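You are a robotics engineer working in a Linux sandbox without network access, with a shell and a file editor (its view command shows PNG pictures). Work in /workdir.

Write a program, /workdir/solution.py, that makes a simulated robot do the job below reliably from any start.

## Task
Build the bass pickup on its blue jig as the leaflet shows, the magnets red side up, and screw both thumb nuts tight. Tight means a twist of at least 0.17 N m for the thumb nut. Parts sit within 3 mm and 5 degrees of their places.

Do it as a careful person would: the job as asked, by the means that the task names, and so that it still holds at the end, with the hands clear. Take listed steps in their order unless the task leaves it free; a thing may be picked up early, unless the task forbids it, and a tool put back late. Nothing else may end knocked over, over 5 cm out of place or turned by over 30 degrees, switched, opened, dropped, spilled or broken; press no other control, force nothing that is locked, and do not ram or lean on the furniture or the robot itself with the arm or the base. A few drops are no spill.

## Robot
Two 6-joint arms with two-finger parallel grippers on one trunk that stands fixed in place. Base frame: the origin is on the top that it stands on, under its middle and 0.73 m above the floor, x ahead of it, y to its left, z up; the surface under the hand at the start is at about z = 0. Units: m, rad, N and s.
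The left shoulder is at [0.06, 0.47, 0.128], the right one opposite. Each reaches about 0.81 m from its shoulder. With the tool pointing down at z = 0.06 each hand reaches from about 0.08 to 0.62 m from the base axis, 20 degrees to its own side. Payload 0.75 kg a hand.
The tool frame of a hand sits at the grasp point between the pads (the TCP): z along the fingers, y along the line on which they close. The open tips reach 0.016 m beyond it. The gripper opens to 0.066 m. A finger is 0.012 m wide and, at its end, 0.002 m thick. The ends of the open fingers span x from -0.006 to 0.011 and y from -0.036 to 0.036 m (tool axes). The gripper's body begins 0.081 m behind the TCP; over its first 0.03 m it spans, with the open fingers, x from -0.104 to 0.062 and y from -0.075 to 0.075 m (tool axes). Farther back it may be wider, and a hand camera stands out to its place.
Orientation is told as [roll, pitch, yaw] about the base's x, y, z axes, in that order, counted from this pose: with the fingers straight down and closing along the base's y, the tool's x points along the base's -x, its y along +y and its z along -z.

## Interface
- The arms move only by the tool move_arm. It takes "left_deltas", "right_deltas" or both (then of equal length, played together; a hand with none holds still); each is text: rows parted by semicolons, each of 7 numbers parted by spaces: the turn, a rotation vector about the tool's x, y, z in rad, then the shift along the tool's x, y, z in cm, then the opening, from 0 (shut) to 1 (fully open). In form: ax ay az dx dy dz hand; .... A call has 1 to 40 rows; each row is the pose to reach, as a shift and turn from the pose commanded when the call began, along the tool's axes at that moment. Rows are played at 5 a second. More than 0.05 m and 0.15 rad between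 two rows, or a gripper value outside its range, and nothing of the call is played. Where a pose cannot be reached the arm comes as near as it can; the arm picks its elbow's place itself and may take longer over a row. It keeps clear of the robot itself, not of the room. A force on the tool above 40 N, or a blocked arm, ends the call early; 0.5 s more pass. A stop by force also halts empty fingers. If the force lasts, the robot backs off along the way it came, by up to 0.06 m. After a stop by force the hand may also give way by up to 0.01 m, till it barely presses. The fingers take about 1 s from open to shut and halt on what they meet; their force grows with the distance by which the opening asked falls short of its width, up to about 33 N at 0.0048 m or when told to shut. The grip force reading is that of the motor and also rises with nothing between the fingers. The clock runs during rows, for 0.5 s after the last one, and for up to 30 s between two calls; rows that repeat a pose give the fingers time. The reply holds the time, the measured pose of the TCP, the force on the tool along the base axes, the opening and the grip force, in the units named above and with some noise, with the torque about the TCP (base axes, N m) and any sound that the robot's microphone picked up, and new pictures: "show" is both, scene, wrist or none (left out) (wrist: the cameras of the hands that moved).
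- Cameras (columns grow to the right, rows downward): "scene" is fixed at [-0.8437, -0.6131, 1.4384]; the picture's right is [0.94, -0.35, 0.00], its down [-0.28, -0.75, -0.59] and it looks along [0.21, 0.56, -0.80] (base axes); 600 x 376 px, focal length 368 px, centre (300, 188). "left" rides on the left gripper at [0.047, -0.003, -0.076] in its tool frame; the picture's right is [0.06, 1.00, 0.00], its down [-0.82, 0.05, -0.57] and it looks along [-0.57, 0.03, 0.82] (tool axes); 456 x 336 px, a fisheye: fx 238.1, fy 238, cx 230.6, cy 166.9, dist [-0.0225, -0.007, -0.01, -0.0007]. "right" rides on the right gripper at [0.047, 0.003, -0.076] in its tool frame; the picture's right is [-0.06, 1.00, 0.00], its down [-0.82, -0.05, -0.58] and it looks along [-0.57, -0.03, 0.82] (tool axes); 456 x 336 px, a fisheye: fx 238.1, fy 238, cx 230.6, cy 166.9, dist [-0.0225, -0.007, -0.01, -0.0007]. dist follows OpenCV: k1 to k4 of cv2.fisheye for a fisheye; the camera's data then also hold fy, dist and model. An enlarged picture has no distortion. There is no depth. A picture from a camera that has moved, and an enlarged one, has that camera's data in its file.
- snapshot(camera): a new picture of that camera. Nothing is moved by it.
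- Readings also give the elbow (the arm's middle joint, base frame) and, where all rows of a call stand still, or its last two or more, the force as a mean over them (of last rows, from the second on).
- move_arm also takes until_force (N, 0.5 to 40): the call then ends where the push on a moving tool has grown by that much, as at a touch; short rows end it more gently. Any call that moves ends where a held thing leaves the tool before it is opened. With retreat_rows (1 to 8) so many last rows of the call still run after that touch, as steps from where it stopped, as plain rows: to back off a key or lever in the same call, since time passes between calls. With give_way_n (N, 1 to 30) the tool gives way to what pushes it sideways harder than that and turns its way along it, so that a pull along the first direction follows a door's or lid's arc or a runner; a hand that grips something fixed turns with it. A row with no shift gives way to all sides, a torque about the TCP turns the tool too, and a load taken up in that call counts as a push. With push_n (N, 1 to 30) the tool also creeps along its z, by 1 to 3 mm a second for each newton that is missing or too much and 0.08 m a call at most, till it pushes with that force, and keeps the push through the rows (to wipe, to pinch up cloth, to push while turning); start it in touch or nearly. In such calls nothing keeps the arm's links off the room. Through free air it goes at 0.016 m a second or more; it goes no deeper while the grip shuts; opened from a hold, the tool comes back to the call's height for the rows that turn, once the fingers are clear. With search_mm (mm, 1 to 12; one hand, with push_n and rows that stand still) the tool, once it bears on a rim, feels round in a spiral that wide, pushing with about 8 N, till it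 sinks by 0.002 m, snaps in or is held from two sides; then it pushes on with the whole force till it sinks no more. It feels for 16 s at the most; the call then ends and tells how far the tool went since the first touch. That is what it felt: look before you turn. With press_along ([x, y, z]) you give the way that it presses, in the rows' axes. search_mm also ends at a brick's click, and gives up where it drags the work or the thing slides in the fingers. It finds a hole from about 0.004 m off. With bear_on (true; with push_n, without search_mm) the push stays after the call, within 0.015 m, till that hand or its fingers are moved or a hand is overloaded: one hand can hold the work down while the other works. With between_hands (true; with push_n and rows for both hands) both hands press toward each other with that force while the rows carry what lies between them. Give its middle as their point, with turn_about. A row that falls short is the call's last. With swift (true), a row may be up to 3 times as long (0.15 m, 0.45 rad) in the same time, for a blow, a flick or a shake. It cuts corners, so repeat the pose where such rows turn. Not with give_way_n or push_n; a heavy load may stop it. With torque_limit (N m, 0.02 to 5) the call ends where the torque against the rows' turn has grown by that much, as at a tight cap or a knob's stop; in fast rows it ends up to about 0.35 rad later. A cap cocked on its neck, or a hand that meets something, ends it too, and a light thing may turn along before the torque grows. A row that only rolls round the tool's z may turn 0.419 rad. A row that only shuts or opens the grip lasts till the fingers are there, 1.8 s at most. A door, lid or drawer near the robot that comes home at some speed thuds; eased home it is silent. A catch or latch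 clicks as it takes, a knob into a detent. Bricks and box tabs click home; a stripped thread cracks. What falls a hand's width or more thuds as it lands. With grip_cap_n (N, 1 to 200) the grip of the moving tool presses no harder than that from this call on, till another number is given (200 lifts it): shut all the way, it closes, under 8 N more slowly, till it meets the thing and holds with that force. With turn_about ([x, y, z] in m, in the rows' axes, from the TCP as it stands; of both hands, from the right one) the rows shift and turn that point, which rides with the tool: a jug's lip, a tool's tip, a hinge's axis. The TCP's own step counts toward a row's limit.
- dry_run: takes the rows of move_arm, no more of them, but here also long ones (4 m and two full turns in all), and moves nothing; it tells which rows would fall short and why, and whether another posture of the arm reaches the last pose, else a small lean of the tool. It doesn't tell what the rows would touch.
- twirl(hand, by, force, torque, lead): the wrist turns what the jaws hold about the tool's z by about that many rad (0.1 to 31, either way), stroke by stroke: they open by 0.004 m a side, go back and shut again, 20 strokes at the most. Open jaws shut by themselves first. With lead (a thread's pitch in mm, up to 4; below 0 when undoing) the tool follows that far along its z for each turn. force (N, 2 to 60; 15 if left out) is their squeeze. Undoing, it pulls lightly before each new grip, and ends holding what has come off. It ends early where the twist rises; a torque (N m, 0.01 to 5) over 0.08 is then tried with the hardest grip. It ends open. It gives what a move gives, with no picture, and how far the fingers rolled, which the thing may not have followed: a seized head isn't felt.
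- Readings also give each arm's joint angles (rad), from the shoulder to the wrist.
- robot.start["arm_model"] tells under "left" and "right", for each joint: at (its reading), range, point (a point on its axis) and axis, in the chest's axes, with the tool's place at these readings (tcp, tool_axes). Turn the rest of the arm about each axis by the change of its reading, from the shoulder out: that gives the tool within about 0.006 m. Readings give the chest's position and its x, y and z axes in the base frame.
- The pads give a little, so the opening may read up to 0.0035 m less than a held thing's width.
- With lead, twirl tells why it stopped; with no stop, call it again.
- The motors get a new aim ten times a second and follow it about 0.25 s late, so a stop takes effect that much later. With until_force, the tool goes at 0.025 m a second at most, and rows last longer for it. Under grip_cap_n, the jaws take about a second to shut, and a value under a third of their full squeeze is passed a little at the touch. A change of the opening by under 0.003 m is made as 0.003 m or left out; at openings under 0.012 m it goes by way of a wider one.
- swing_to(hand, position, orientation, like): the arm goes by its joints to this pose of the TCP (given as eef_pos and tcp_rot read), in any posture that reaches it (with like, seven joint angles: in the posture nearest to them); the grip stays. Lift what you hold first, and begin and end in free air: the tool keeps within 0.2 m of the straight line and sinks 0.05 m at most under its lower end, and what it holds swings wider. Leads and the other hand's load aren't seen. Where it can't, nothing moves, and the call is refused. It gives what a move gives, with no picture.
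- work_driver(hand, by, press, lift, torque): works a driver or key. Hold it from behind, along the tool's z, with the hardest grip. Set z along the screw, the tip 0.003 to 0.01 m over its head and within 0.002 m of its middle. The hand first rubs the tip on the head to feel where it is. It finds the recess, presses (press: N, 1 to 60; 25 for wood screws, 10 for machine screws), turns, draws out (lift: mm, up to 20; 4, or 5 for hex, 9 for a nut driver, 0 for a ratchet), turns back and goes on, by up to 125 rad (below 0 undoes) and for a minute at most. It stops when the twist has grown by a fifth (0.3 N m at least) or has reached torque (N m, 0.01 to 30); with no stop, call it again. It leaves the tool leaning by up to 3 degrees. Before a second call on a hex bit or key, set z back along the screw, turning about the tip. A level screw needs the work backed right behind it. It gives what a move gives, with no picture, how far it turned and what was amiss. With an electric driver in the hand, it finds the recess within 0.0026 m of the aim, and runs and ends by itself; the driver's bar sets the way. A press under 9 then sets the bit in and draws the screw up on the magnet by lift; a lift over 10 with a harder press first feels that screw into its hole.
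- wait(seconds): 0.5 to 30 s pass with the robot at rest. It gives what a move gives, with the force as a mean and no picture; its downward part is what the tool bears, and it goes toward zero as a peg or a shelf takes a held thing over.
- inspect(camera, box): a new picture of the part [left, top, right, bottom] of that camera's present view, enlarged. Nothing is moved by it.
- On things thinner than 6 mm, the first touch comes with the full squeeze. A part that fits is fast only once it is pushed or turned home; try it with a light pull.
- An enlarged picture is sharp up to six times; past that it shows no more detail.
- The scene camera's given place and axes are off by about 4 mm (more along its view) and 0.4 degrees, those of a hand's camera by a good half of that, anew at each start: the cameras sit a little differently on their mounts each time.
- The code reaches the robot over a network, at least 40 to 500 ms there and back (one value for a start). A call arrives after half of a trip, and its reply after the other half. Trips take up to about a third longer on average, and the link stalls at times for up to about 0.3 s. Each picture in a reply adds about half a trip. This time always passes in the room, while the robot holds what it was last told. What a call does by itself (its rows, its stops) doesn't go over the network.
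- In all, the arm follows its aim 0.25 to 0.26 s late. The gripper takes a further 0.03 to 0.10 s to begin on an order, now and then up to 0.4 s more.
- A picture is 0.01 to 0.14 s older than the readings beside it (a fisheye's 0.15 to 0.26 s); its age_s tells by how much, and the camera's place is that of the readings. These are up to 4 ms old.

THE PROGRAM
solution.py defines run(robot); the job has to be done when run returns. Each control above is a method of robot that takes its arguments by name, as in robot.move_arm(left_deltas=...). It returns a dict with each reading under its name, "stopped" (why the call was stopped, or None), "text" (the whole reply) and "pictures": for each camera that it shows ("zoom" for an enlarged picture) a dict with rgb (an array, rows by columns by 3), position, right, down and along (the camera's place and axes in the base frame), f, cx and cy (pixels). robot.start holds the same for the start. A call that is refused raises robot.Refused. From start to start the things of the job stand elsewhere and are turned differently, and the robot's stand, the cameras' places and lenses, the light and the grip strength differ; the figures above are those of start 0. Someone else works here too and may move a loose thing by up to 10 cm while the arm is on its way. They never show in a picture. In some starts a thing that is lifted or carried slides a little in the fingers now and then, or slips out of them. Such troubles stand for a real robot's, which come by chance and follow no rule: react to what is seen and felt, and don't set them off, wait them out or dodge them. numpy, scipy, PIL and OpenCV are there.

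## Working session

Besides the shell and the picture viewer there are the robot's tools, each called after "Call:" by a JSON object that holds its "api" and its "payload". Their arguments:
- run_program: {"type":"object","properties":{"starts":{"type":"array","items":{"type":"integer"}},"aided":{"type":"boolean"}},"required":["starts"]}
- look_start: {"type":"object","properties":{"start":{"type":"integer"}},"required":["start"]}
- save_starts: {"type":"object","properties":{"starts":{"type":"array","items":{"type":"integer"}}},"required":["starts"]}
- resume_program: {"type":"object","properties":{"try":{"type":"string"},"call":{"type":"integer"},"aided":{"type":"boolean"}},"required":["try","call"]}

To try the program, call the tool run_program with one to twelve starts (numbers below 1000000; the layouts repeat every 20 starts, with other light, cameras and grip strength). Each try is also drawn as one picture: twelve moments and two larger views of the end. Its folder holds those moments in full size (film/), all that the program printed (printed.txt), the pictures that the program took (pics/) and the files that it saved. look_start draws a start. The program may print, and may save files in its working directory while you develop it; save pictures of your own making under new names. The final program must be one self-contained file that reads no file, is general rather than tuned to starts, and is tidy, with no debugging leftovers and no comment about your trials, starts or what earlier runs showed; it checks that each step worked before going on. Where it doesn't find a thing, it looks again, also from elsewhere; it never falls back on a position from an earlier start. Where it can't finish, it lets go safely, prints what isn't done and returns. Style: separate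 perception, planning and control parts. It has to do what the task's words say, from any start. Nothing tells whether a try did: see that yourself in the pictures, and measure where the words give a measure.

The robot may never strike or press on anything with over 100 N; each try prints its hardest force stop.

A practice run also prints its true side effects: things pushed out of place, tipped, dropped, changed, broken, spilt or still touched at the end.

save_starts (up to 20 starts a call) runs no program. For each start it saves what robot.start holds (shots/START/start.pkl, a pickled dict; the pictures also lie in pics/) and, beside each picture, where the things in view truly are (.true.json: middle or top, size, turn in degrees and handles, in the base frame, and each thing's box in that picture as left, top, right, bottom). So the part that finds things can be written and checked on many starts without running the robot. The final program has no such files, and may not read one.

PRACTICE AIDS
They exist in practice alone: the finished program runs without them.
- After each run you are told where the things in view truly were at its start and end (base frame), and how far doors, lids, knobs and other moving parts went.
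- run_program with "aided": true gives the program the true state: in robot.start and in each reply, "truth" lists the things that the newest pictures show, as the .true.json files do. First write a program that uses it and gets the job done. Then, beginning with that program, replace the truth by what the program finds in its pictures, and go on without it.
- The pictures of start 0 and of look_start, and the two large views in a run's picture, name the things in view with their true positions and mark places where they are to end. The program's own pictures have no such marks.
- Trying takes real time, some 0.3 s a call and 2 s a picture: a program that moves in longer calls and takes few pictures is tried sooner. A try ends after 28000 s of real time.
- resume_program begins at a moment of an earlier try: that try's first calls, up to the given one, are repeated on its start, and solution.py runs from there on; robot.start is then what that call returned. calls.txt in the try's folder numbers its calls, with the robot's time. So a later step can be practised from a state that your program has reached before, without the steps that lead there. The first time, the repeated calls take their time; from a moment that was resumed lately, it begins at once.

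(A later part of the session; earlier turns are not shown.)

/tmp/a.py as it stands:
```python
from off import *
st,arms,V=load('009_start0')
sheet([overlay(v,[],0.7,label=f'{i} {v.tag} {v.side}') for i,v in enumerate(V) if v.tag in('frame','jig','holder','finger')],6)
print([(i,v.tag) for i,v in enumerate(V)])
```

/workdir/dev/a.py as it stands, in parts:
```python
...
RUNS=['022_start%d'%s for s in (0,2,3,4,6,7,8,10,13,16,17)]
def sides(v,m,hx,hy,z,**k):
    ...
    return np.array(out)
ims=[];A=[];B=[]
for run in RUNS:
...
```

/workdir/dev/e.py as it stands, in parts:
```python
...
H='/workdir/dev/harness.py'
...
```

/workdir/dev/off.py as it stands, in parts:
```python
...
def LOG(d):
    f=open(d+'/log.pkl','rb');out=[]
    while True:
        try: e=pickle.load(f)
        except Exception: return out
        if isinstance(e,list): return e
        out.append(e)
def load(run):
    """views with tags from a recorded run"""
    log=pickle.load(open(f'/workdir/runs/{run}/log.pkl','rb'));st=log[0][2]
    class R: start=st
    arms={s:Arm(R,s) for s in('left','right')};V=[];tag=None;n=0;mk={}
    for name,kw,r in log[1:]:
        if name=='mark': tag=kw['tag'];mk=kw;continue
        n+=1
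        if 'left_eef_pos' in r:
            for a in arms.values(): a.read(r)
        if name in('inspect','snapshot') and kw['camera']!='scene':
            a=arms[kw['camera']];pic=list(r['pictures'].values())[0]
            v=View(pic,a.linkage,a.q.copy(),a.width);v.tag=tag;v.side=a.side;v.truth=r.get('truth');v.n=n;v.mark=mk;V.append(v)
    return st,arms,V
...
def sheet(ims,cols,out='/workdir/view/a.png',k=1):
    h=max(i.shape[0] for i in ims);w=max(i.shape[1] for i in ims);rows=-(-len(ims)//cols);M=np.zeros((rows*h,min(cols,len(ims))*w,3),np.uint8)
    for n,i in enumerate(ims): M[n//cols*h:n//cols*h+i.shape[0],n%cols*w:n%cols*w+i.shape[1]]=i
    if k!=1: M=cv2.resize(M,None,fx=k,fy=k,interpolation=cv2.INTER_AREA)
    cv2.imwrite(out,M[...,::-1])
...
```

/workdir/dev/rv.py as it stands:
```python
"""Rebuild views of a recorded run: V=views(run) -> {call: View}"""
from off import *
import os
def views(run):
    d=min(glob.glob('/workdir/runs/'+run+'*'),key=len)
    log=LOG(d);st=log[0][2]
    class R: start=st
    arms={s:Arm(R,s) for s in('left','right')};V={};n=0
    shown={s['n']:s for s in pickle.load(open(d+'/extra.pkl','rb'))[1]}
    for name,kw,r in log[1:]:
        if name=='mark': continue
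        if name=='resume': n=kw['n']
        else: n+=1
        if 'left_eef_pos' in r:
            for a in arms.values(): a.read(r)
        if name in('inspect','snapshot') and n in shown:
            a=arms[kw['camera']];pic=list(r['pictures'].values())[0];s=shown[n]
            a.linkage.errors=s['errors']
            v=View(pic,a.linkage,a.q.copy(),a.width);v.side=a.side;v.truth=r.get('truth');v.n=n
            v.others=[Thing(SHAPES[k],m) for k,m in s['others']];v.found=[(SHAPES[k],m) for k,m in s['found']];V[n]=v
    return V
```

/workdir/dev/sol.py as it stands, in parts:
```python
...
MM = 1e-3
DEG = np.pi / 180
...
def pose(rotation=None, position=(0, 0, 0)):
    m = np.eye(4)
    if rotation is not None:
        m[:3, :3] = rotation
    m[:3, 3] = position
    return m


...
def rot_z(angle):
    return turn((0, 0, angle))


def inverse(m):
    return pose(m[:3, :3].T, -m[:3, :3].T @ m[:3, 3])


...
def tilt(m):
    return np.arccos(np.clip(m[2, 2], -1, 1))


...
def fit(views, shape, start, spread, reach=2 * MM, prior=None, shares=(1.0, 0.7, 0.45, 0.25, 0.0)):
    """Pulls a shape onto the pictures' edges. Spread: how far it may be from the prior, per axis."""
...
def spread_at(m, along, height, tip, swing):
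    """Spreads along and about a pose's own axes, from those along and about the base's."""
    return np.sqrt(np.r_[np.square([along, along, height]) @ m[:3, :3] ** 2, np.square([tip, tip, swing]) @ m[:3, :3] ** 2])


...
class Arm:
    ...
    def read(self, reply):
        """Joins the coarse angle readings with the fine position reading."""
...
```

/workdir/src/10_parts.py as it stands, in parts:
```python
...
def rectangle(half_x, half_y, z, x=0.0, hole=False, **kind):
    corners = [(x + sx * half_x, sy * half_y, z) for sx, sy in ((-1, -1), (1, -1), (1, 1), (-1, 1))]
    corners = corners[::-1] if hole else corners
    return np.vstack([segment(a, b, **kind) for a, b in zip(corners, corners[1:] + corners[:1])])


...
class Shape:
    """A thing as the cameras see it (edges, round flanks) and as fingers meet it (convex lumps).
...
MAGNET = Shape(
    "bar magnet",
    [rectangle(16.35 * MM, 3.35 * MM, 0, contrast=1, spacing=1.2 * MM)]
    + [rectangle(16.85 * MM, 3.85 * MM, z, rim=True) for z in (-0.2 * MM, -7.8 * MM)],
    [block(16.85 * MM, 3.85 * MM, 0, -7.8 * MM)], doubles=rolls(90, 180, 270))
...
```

View /workdir/view/a.png

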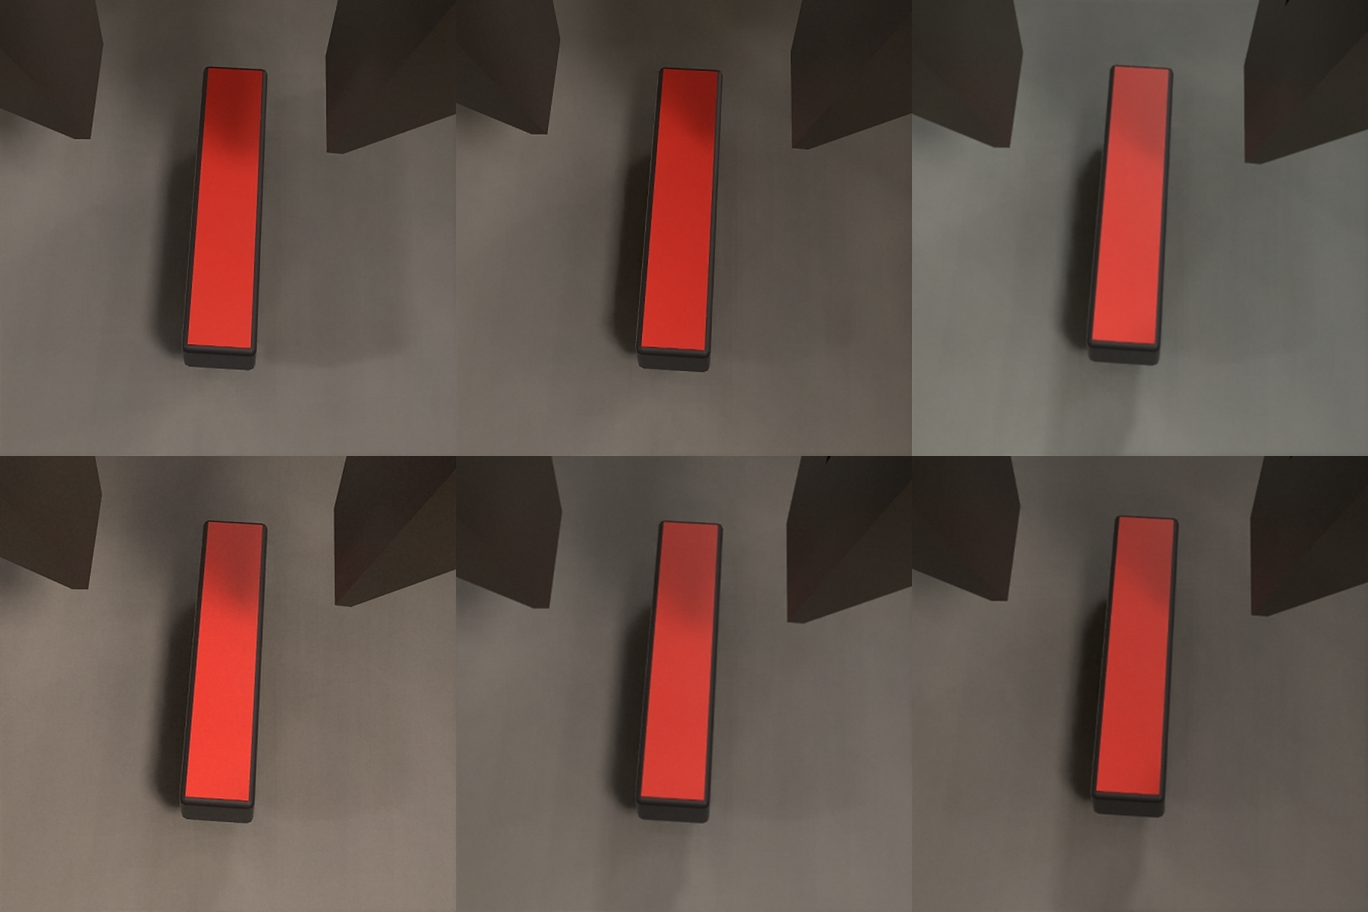

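```bash
cd /workdir/dev; python3 - <<'E'
s=open('a.py').read();i=s.index('ims=[];A')
open('a.py','w').write(s[:i]+'''
red=Shape('r',[rectangle(16.35*MM,3.385*MM,0,contrast=1,spacing=1.2*MM)],MAGNET.lumps)
A=[];H=[]
for run in RUNS:
    for n,v in views(run).items():
        if len(v.found)==1 and v.found[0][0] is MAGNET:
            M=v.found[0][1]
            if tilt(M)>0.05 or M[2,3]>0.04: continue
            if (inverse(M)@v.camera)[0,3]<0: M=M@rot_z(np.pi)
            f=fit([v],red,M,spread_at(M,5*MM,5*MM,0.003,0.05),0.6*MM)
            s=sides(v,f.pose,16.85*MM,3.85*MM,-0.2*MM);b=sides(v,f.pose,16.85*MM,3.85*MM,-7.8*MM);A.append(np.r_[(f.pose-M)[2,3]*1e3,f.pose[2,3]*1e3,s,b[2]])
        if len(v.found)==2 and v.found[1][0] is MAGNET and v.width<0.009:
            M=v.found[1][1];ax=(inverse(v.tool)@M)[:3,:3]**2;v.others=[]
            f=fit([v],red,M,np.sqrt(np.r_[np.square([5*MM,.5*MM,5*MM])@ax,np.square([.03,.15,.03])@ax]),0.6*MM)
            a,b=inverse(v.tool)@M,inverse(v.tool)@f.pose;H.append(np.r_[a[:3,3]*1e3,b[:3,3]*1e3,a[2,0]*a[0,0]/DEG,b[2,0]*b[0,0]/DEG]);print(run[4:],n,'%.2f'%f.score,H[-1])
print(np.nanmedian(A,axis=0),np.nanstd(A,axis=0));print(np.median(H,axis=0),np.std(H,axis=0))
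''')
E
python3 a.py | tail -22
```

```text
start8 192 0.94 [ 3.93 -0.04 12.29  3.71 -0.03 12.78 -2.05 -1.67]
start8 194 0.98 [ 3.75 -0.03 12.59  3.4  -0.01 13.34 -1.76 -0.85]
start8 213 0.89 [ 3.16 -0.   12.95  3.15  0.   13.59  0.77 -1.47]
start8 215 0.87 [ 3.16  0.   12.94  3.02  0.02 13.66  0.87 -0.23]
start10 157 0.89 [ 3.52 -0.1  10.29  3.24 -0.06 11.26  1.09  0.55]
start10 159 0.97 [ 3.59 -0.09 10.8   3.23 -0.05 11.55 -1.18 -0.21]
start10 178 0.88 [ 4.82 -0.06 10.25  4.33 -0.   11.34 -1.54 -0.24]
start10 180 0.88 [ 4.7  -0.06 10.43  4.26 -0.01 11.41 -1.27 -0.07]
start13 149 0.95 [ 3.91 -0.08 12.21  3.64 -0.05 12.85 -1.8  -1.07]
start13 151 0.96 [ 3.82 -0.06 12.24  3.52 -0.02 12.92 -1.42 -0.66]
start13 169 0.97 [ 2.42 -0.14 12.47  2.26 -0.12 12.8  -1.69 -1.24]
start13 171 0.96 [ 2.63 -0.18 11.84  2.31 -0.14 12.57 -2.06 -1.23]
start16 149 0.91 [ 1.89 -0.11 12.59  1.99 -0.09 13.05  1.1  -1.34]
start16 151 0.94 [ 1.91 -0.12 12.55  1.91 -0.08 13.08  0.82 -1.04]
start16 170 0.87 [ 2.68 -0.14 12.79  2.47 -0.1  13.34  1.26  1.67]
start16 172 0.94 [ 2.96 -0.13 12.81  2.79 -0.1  13.2  -1.96 -1.52]
start17 163 0.94 [ 4.06 -0.01 10.42  3.94  0.03 11.27  1.2  -0.09]
start17 165 0.96 [ 4.   -0.   10.6   3.84  0.03 11.38  1.07  0.03]
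start17 184 0.90 [ 3.5  -0.05 11.17  3.33 -0.02 12.05  0.74 -0.34]
start17 186 0.87 [ 3.47 -0.04 11.21  3.26 -0.   11.91  0.55  0.66]
[-0.23 25.94 -0.02  0.07 -0.07 -0.09  0.02] [0.51 0.93 0.05 0.1  0.05 0.05 0.04]
[ 3.79 -0.09 11.52  3.49 -0.04 12.27 -0.55 -0.37] [0.7  0.07 1.09 0.72 0.1  1.44 2.82 3.05]
```

```bash
cd /workdir/dev; cat > sv.py <<'E'
"""sv.py RUN lo hi NAME: all pictures of these calls, with the truth of NAME"""
from off import *
d=min(glob.glob('/workdir/runs/'+sys.argv[1]+'*'),key=len);lo,hi=map(int,sys.argv[2:4]);ims=[];n=0;last=None
for name,kw,r in LOG(d)[1:]:
    n=kw['n'] if name=='resume' else n+1
    if lo<=n<=hi and name=='inspect':
        im=np.ascontiguousarray(r['pictures']['zoom']['rgb'][::-1,::-1]);cv2.putText(im,str(n),(3,14),0,0.5,(0,255,0),1);ims.append(im)
        t=[(t['centre'],t['yaw'],t['tilt']) for t in r.get('truth',[]) if sys.argv[4:] and sys.argv[4] in t['name']]
        if t!=last: print(n,t)
        last=t
sheet(ims[:12],4,k=0.76)
E
python3 sv.py 022_start4 200 229 coil; python3 sv.py 022_start8 245 272 coil;python3 sv.py 022_start4 200 229 >/dev/null
```

```text
202 [([0.326, 0.048, 0.058], -85.0, 3), ([0.304, -0.091, 0.022], 25.0, 33)]
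253 [([0.333, 0.025, 0.058], -91.0, 3), ([0.431, -0.178, 0.021], -81.0, 0)]
```

View /workdir/view/a.png

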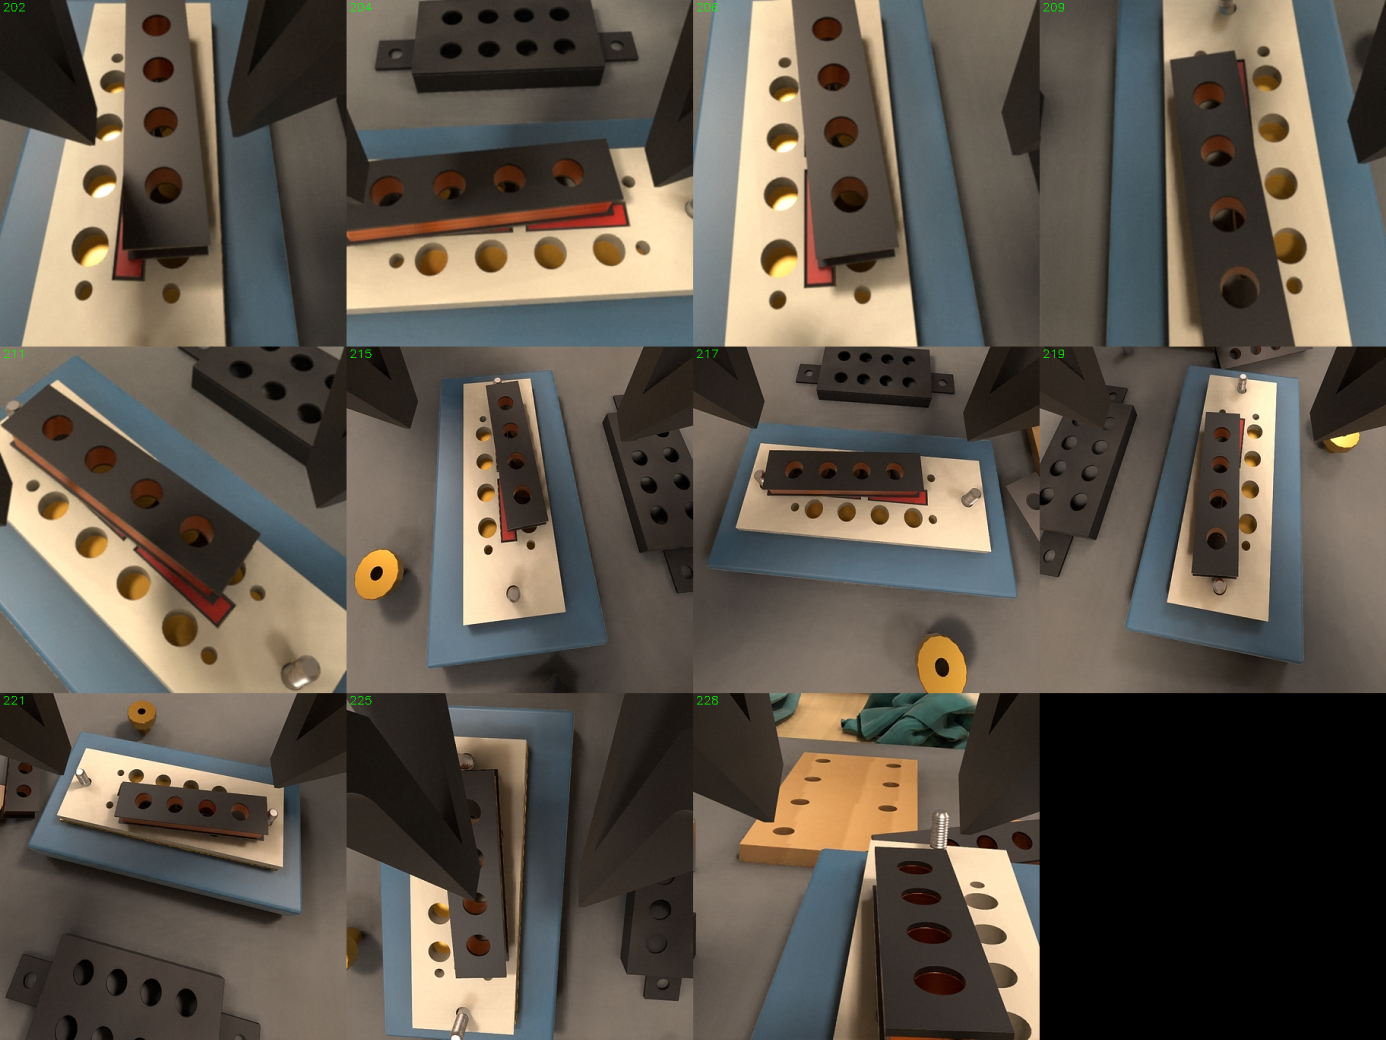

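```bash
cd /workdir; ls; wc -l src/*
```

```text
build.py
dev
exp
mont.py
pics
runs
shots
solution.py
src
start0
tools_list.py
view
   112 src/00_head.py
   315 src/10_parts.py
   253 src/20_vision.py
   125 src/25_search.py
    89 src/30_kin.py
    58 src/35_calib.py
   326 src/40_plan.py
   262 src/50_arm.py
   286 src/60_scout.py
   374 src/70_job.py
  2200 total
```

```bash
cd /workdir; cat src/00_head.py src/10_parts.py
```

```text
"""Builds the bass pickup on its jig with two soft arms and their hand cameras.

The file has five parts: geometry, part models, perception, planning and control,
followed by the job itself. Poses are 4 x 4 matrices in the base frame, lengths in m.
"""
import itertools
import time
from collections import Counter
from dataclasses import dataclass, replace
from functools import cached_property, lru_cache, partial

import cv2
import numpy as np
from scipy.optimize import least_squares
from scipy.spatial import ConvexHull
from scipy.spatial.transform import Rotation

cv2.setNumThreads(1)

# ======================================================================================
# Geometry
# ======================================================================================

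MM = 1e-3
DEG = np.pi / 180
UP = np.array([0.0, 0.0, 1.0])
TOOL_DOWN = np.diag([-1.0, 1.0, -1.0])


def pose(rotation=None, position=(0, 0, 0)):
    m = np.eye(4)
    if rotation is not None:
        m[:3, :3] = rotation
    m[:3, 3] = position
    return m


def shift(x=0.0, y=0.0, z=0.0):
    return pose(None, (x, y, z))


def turn(rotvec):
    return pose(cv2.Rodrigues(np.array(rotvec, float))[0])


def rot_x(angle):
    return turn((angle, 0, 0))


def rot_y(angle):
    return turn((0, angle, 0))


def rot_z(angle):
    return turn((0, 0, angle))


def inverse(m):
    return pose(m[:3, :3].T, -m[:3, :3].T @ m[:3, 3])


def nudge(six):
    """The pose with this shift and rotation vector."""
    return pose(turn(six[3:6])[:3, :3], six[:3])


def rotvec_of(m):
    return Rotation.from_matrix(m[:3, :3]).as_rotvec()


def difference(a, b):
    """The shift and rotation vector that lead from a to b, along a's axes."""
    step = inverse(a) @ b
    return np.r_[step[:3, 3], rotvec_of(step)]


def carry(m, points):
    return np.asarray(points) @ m[:3, :3].T + m[:3, 3]


def unit(v):
    return v / (np.linalg.norm(v, axis=-1, keepdims=True) + 1e-12)


def heading(m):
    return np.arctan2(m[1, 0], m[0, 0])


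def tilt(m):
    return np.arccos(np.clip(m[2, 2], -1, 1))


def wrap(angle):
    return (angle + np.pi) % (2 * np.pi) - np.pi


def level(m):
    """The upright pose with the same place and heading."""
    return shift(*m[:3, 3]) @ rot_z(heading(m))


def gap(a, b):
    return np.linalg.norm(a[:3, 3] - b[:3, 3])


def raised(m, height):
    return shift(z=height) @ m


def angle_about(axis, a, b):
    """The turn about the axis that takes direction a to direction b."""
    return np.arctan2(axis @ np.cross(a, b), a @ b - (a @ axis) * (b @ axis))

# ======================================================================================
# Part models. A part's origin is the middle of its top face, x runs along its length.
# ======================================================================================

BOARD_TOP, HOLDER_TOP, JIG_TOP = 12 * MM, 20 * MM, 40 * MM
REST_HEIGHT = 8 * MM
STUD_X, STUD_TOP = 60 * MM, 27 * MM
POLE_X = np.array([-28.5, -9.5, 9.5, 28.5]) * MM
ROW_Y = 11.6 * MM
PEG_X = 39.5 * MM
SLOT_X = 19.5 * MM


def segment(a, b, contrast=0, rim=False, spacing=2 * MM):
    """Edge samples: point, tangent, contrast (1: the face on the left is the brighter one),
    and whether they show only as a rim against what lies behind the part."""
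    a, b = np.array(a, float), np.array(b, float)
    count = max(3, round(np.linalg.norm(b - a) / spacing))
    share = (np.arange(count)[:, None] + 0.75) / (count + 0.5)
    return np.c_[a + share * (b - a), np.tile([*unit(b - a), contrast, rim], (count, 1))]


def rectangle(half_x, half_y, z, x=0.0, hole=False, **kind):
    corners = [(x + sx * half_x, sy * half_y, z) for sx, sy in ((-1, -1), (1, -1), (1, 1), (-1, 1))]
    corners = corners[::-1] if hole else corners
    return np.vstack([segment(a, b, **kind) for a, b in zip(corners, corners[1:] + corners[:1])])


def uprights(half_x, half_y, top, bottom, **kind):
    return np.vstack([segment((sx * half_x, sy * half_y, top), (sx * half_x, sy * half_y, bottom), **kind)
                      for sx in (-1, 1) for sy in (-1, 1)])


def circle(x, y, z, radius, count=16, hole=False, contrast=0, rim=False):
    a = (np.arange(count) + 0.5) * 2 * np.pi / count
    way = -1 if hole else 1
    return np.c_[x + radius * np.cos(a), y + radius * np.sin(a), np.full(count, z),
                 -way * np.sin(a), way * np.cos(a), np.tile([0, contrast, rim], (count, 1))]


def block(half_x, half_y, top, bottom, x=0.0):
    """Corners of a box."""
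    return np.array(list(itertools.product((x - half_x, x + half_x), (-half_y, half_y), (top, bottom))))


def drum(radius, top, bottom, x=0.0):
    """Corners of a prism that stands for a cylinder."""
    return np.vstack([circle(x, 0, z, radius)[:, :3] for z in (top, bottom)])


def bounding_planes(corners):
    """Rows (normal, offset) with normal . p + offset <= 0 inside the corners' hull."""
    return np.unique(np.round(ConvexHull(corners).equations, 7), axis=0)


def moved_planes(m, planes):
    return planes @ inverse(m)


def blocked(points, eye, planes, margin):
    """Which points the convex body, grown by the margin, hides from the eye."""
    at_point = points @ planes[:, :3].T + planes[:, 3] - margin
    at_eye = planes[:, :3] @ eye + planes[:, 3] - margin
    with np.errstate(divide="ignore", invalid="ignore"):
        crossing = at_point / (at_point - at_eye)
    enter = np.where((at_point > 0) & (at_eye <= 0), crossing, 0.0).max(axis=1)
    leave = np.where((at_point <= 0) & (at_eye > 0), crossing, 1.0).min(axis=1)
    return (enter < leave) & ~((at_point > 0) & (at_eye > 0)).any(axis=1)


class Shape:
    """A thing as the cameras see it (edges, round flanks) and as fingers meet it (convex lumps).

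    lies: the attitudes in which it is looked for; doubles: turns that leave it looking much the same;
    tips: turns by which it may have toppled a little; two_faced: it may go in either way up.
    """

    def __init__(self, name, edges, lumps, flanks=(), tone="colour", lies=(np.eye(4),), doubles=(), tips=(),
                 is_round=False, two_faced=False, middle=None):
        self.name = name
        self.edges = np.vstack(edges) if edges else None
        self.flanks = flanks
        self.lumps = lumps
        self.tone = tone
        self.lies, self.doubles, self.tips = lies, doubles, tips
        self.is_round, self.two_faced = is_round, two_faced
        self.solids = [bounding_planes(lump) for lump in lumps]
        self.corners = np.vstack(lumps)
        self.middle = (self.corners.min(axis=0) + self.corners.max(axis=0)) / 2 if middle is None else np.array(middle)
        self.radius = np.linalg.norm(self.corners - self.middle, axis=1).max()

    def outline(self, eye):
        """The edges that can be seen from the eye, which is given in the part's frame."""
        edges = [self.edges]
        for x, radius, top, bottom in self.flanks:
            towards = eye[:2] - (x, 0)
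            spread = np.arccos(min(1.0, radius / (np.linalg.norm(towards) + 1e-9)))
            if spread > 0.3:
                for side in (-1, 1):
                    a = np.arctan2(towards[1], towards[0]) + side * spread
                    px, py = x + radius * np.cos(a), radius * np.sin(a)
                    edges.append(segment((px, py, top), (px, py, bottom), spacing=1.2 * MM))
        edges = np.vstack(edges)
        probes = edges[:, :3] + 3 * MM * edges[:, 7:] * unit(edges[:, :3] - eye)
        hidden = np.zeros(len(edges), bool)
        for planes in self.solids:
            hidden |= blocked(probes, eye, planes, -0.08 * MM)
        return edges[~hidden]

    def turned(self, m, rotation):
        """The pose m after a turn about the part's middle, in its own axes."""
        return m @ shift(*self.middle) @ rotation @ shift(*-self.middle)

    def lowest(self, m):
        return carry(m, self.corners)[:, 2].min()

    def highest(self, m):
        return carry(m, self.corners)[:, 2].max()

    def twins(self, m):
        """The poses that cannot be told from m."""
        spins = np.array([0, np.pi])
        if self.is_round:
            spins = np.arange(24) * 15 * DEG + (np.arctan2(m[2, 1], m[2, 0]) if abs(m[2, 2]) < 0.999 else 0)
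        flips = rolls(0, 180) if self.two_faced else rolls(0)
        return np.array([self.turned(m, rot_z(spin) @ flip) for flip in flips for spin in spins])

    def squared(self, m, slack=5 * DEG):
        """The pose m, laid flat on a face if it nearly is."""
        up = m[2, :3]
        flat = np.sign(up) * (np.abs(up) == np.abs(up).max())
        if self.is_round and not flat[2]:
            flat = unit(up * (1, 1, 0))
        if flat @ up < np.cos(slack):
            return m
        return self.turned(m, turn(np.cross(flat, up)))

    @cached_property
    def skin(self):
        """Points along the lumps' edges, for clearance checks."""
        points = [self.corners, self.middle[None]]
        for lump in self.lumps:
            pairs = {tuple(sorted(pair)) for face in ConvexHull(lump).simplices for pair in itertools.combinations(face, 2)}
            for a, b in pairs:
                points.append(np.linspace(lump[a], lump[b], 2 + int(np.linalg.norm(lump[a] - lump[b]) / (4 * MM))))
        points = np.vstack(points)
        return points[np.unique(np.round(points / (2 * MM)), axis=0, return_index=True)[1]]


@dataclass(eq=False)
class Thing:
    """A shape at a pose. score: the share of its visible edges that the pictures bore out."""
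    shape: Shape
    pose: np.ndarray
    score: float = 1.0

    @property
    def middle(self):
        return carry(self.pose, self.shape.middle)


def clearance(a, b):
    """About the gap between two things; below zero where they overlap."""
    apart = np.linalg.norm(a.middle - b.middle) - a.shape.radius - b.shape.radius
    if apart > 15 * MM:
        return apart
    relative = inverse(b.pose) @ a.pose
    return min((points @ planes[:, :3].T + planes[:, 3]).max(axis=1).min()
               for points, solids in ((carry(relative, a.shape.skin), b.shape.solids),
                                      (carry(inverse(relative), b.shape.skin), a.shape.solids))
               for planes in solids)


def rolls(*degrees):
    return [rot_x(angle * DEG) for angle in degrees]


def ear(side):
    """Edges of one of the cover's ears."""
    corners = np.array([(46.9 * side, -10, -13.5), (70 * side, -10, -13.5), (70 * side, 10, -13.5), (46.9 * side, 10, -13.5)])
    return np.vstack([segment(a, b) for a, b in zip(corners * MM, corners[1:] * MM)]
                     + [circle(side * STUD_X, 0, -13.5 * MM, 3.6 * MM, 12, True)])


JIG = Shape(
    "jig",
    [rectangle(85.1 * MM, 45.1 * MM, z * MM, contrast=1, rim=True, spacing=3 * MM) for z in (-2.8, -21.8)]
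    + [circle(x, 0, 24.3 * MM, 3.1 * MM, 10, contrast=-1, rim=True) for x in (-STUD_X, STUD_X)],
    [np.vstack([block(85.1 * MM, 45.1 * MM, -2.8 * MM, -21.8 * MM), block(81.6 * MM, 41.6 * MM, 0, 0)])]
    + [drum(3 * MM, STUD_TOP, 0, x) for x in (-STUD_X, STUD_X)],
    [(x, 3.1 * MM, 23 * MM, 14 * MM) for x in (-STUD_X, STUD_X)], tone="blue", middle=(0, 0, 0))

HOLDER = Shape(
    "wooden holder",
    [rectangle(87.5 * MM, 42 * MM, 0, spacing=3 * MM)]
    + [circle(x * MM, y * MM, 0, 5.25 * MM, 16, True, 1) for x in (-67.5, -22.5, 22.5, 67.5) for y in (-25, 25)],
    [block(87.5 * MM, 42 * MM, 0, -8 * MM)])

PLATE = Shape(
    "baseplate",
    [rectangle(70 * MM, 25 * MM, 0, spacing=3 * MM)] + [circle(x, 0, 0, 3.35 * MM, 14, True) for x in (-STUD_X, STUD_X)],
    [block(70 * MM, 25 * MM, 0, -1.4 * MM)], two_faced=True)

FRAME = Shape(
    "spacer frame",
    [rectangle(70 * MM, 25 * MM, 0, contrast=1, spacing=3 * MM)]
    + [circle(x, y, 0, 5.1 * MM, 16, True, 1) for x in POLE_X for y in (-ROW_Y, ROW_Y)]
    + [circle(x, y, 0, 2.2 * MM, 8, True, 1) for x in (-PEG_X, PEG_X) for y in (-ROW_Y, ROW_Y)]
    + [circle(x, 0, 0, 3.25 * MM, 12, True, 1) for x in (-STUD_X, STUD_X)]
    + [rectangle(17.35 * MM, 4.35 * MM, 0, x, True, contrast=1) for x in (-SLOT_X, SLOT_X)],
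    [block(70 * MM, 25 * MM, 0, -8 * MM)], two_faced=True)

MAGNET = Shape(
    "bar magnet",
    [rectangle(16.35 * MM, 3.35 * MM, 0, contrast=1, spacing=1.2 * MM)]
    + [rectangle(16.85 * MM, 3.85 * MM, z, rim=True) for z in (-0.2 * MM, -7.8 * MM)],
    [block(16.85 * MM, 3.85 * MM, 0, -7.8 * MM)], doubles=rolls(90, 180, 270))

COIL = Shape(
    "wound coil",
    [rectangle(44 * MM, 11 * MM, z * MM, spacing=3 * MM) for z in (0, -14)]
    + [rectangle(44 * MM, 11 * MM, z * MM, spacing=6 * MM) for z in (-1.5, -12.5)]
    + [rectangle(41.5 * MM, 10 * MM, z * MM, spacing=6 * MM) for z in (-1.5, -12.5)]
    + [uprights(41.5 * MM, 10 * MM, -1.5 * MM, -12.5 * MM)]
    + [circle(x, 0, z, 5.05 * MM, 16, True) for x in POLE_X for z in (0, -14 * MM)]
    + [circle(x, 0, z * MM, r * MM, 10) for x in (-PEG_X, PEG_X) for z, r in ((-17.1, 1.9), (-14.1, 1.95))],
    [block(41.5 * MM, 10 * MM, -1.5 * MM, -12.5 * MM)]
    + [block(44 * MM, 11 * MM, z * MM, (z - 1.5) * MM) for z in (0, -12.5)]
    + [drum(1.9 * MM, -14 * MM, -17.9 * MM, x) for x in (-PEG_X, PEG_X)],
    [(x, 1.9 * MM, -14.3 * MM, -17 * MM) for x in (-PEG_X, PEG_X)],
    lies=rolls(0, 20, -20, 40, -40, 90) + [rot_y(9 * DEG), rot_y(-9 * DEG)], doubles=rolls(180),
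    tips=rolls(20, -20) + [shift(x=19 * MM), shift(x=-19 * MM)], middle=(0, 0, -7 * MM))

POLE = Shape(
    "pole piece",
    [circle(0, 0, z * MM, r * MM, 20) for z, r in ((0, 3.73), (-1.05, 4.72), (-23.95, 4.72), (-25, 3.73))],
    [np.vstack([drum(3.73 * MM, 0, -25 * MM), drum(4.72 * MM, -1.05 * MM, -23.95 * MM)])],
    [(0, 4.72 * MM, -1.5 * MM, -23.5 * MM)], lies=rolls(0, 90), is_round=True, two_faced=True)

COVER = Shape(
    "pickup cover",
    [rectangle(46.9 * MM, 25.4 * MM, z, spacing=3 * MM) for z in (0, -16 * MM)]
    + [circle(x, y, 0, 5.5 * MM, 16, True) for x in POLE_X for y in (-ROW_Y, ROW_Y)] + [ear(-1), ear(1)],
    [block(46.9 * MM, 25.4 * MM, 0, -16 * MM), block(70 * MM, 10 * MM, -13.5 * MM, -16 * MM)])

NUT = Shape(
    "thumb nut",
    [circle(0, 0, z * MM, 11.8 * MM, 30) for z in (-0.3, -9.5)]
    + [circle(0, 0, z * MM, 3.3 * MM, 16, True) for z in (0, -26)] + [circle(0, 0, -25.7 * MM, 6 * MM, 20)],
    [drum(11.8 * MM, 0, -9.5 * MM), drum(6 * MM, -9.5 * MM, -26 * MM)],
    [(0, 11.8 * MM, -1 * MM, -9 * MM), (0, 6 * MM, -11 * MM, -25 * MM)], lies=rolls(0, 70, 90, 180),
    tips=[rot_y(20 * DEG), rot_y(-20 * DEG)], is_round=True)

HAND = Shape("hand", [], [block(83 * MM, 75 * MM, -81 * MM, -115 * MM, -21 * MM),
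                          block(21 * MM, 25 * MM, -62 * MM, -81 * MM, 50 * MM)])

FINGERTIP = np.array([3.55, 0, 16.0]) * MM      # midway between the fingers' ends, in the tool frame


def finger_corner(width, side, near, outer, back):
    """A corner of a wedge finger's cross-section, so far back from its end."""
    x = 5.0 * MM + 0.19 * back if near else -5.0 * MM - 0.355 * back
    y = width / 2 - 0.1 * MM + 0.1 * back + outer * (1.7 * MM + 0.375 * back)
    return FINGERTIP + (x, side * y, -back)


def fingers(width):
    """Both fingers at this opening, in the tool frame."""
    return finger_pair(round(width, 4))


@lru_cache(maxsize=512)
def finger_pair(width):
    edges, lumps = [], []
    for side in (-1, 1):
        corner = partial(finger_corner, width, side)
        edges += [segment(corner(1, 0, 0), corner(0, 0, 0), spacing=0.8 * MM),
                  segment(corner(1, 0, 0), corner(1, 1, 0)),
                  segment(corner(0, 0, 0), corner(0, 0, 35 * MM), spacing=1.2 * MM),
                  segment(corner(1, 1, 0), corner(1, 1, 25 * MM), spacing=1.2 * MM)]
        lumps.append(np.array([corner(*c) for c in itertools.product((0, 1), (0, 1), (0, 75 * MM))]))
    return Shape("fingers", edges, lumps)


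@dataclass(eq=False)
class Seat:
    """A part's place on the jig, and how it gets there.

    entry: how high above its place it first meets its guide; catch: how far it has to be in
    before it may be let go; guide: the seat of the part that guides it, or None for the jig;
    thread: how much of the way it has to be screwed; aside: how far to the side it comes down,
    to pass a close neighbour.
    """
    shape: Shape
    offset: np.ndarray
    entry: float
    catch: float
    guide: "Seat" = None
    thread: float = 0.0
    aside: float = 0.0


def leaflet_order():
    plate = Seat(PLATE, shift(z=1.4 * MM), STUD_TOP, 18 * MM)
    frame = Seat(FRAME, shift(z=10.5 * MM), STUD_TOP - 2.5 * MM, 18 * MM)
    magnets = [Seat(MAGNET, shift(x, 0, 10.5 * MM), 8 * MM, 2.5 * MM, frame) for x in (-SLOT_X, SLOT_X)]
    coils = [Seat(COIL, shift(0, y, 24.5 * MM), 4 * MM, 0.5 * MM, frame, aside=0.3 * y) for y in (ROW_Y, -ROW_Y)]
    poles = [Seat(POLE, coil.offset @ shift(x, 0, 3 * MM), 22 * MM, 8 * MM, coil) for x in POLE_X for coil in coils]
    cover = Seat(COVER, shift(z=26.5 * MM), STUD_TOP - 10.5 * MM, 15 * MM)
    nuts = [Seat(NUT, shift(x, 0, 39 * MM), STUD_TOP - 13 * MM, 0, thread=5.5 * MM) for x in (-STUD_X, STUD_X)]
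    return [plate, frame, *magnets, *coils, *poles, cover, *nuts]


SEATS = leaflet_order()
```

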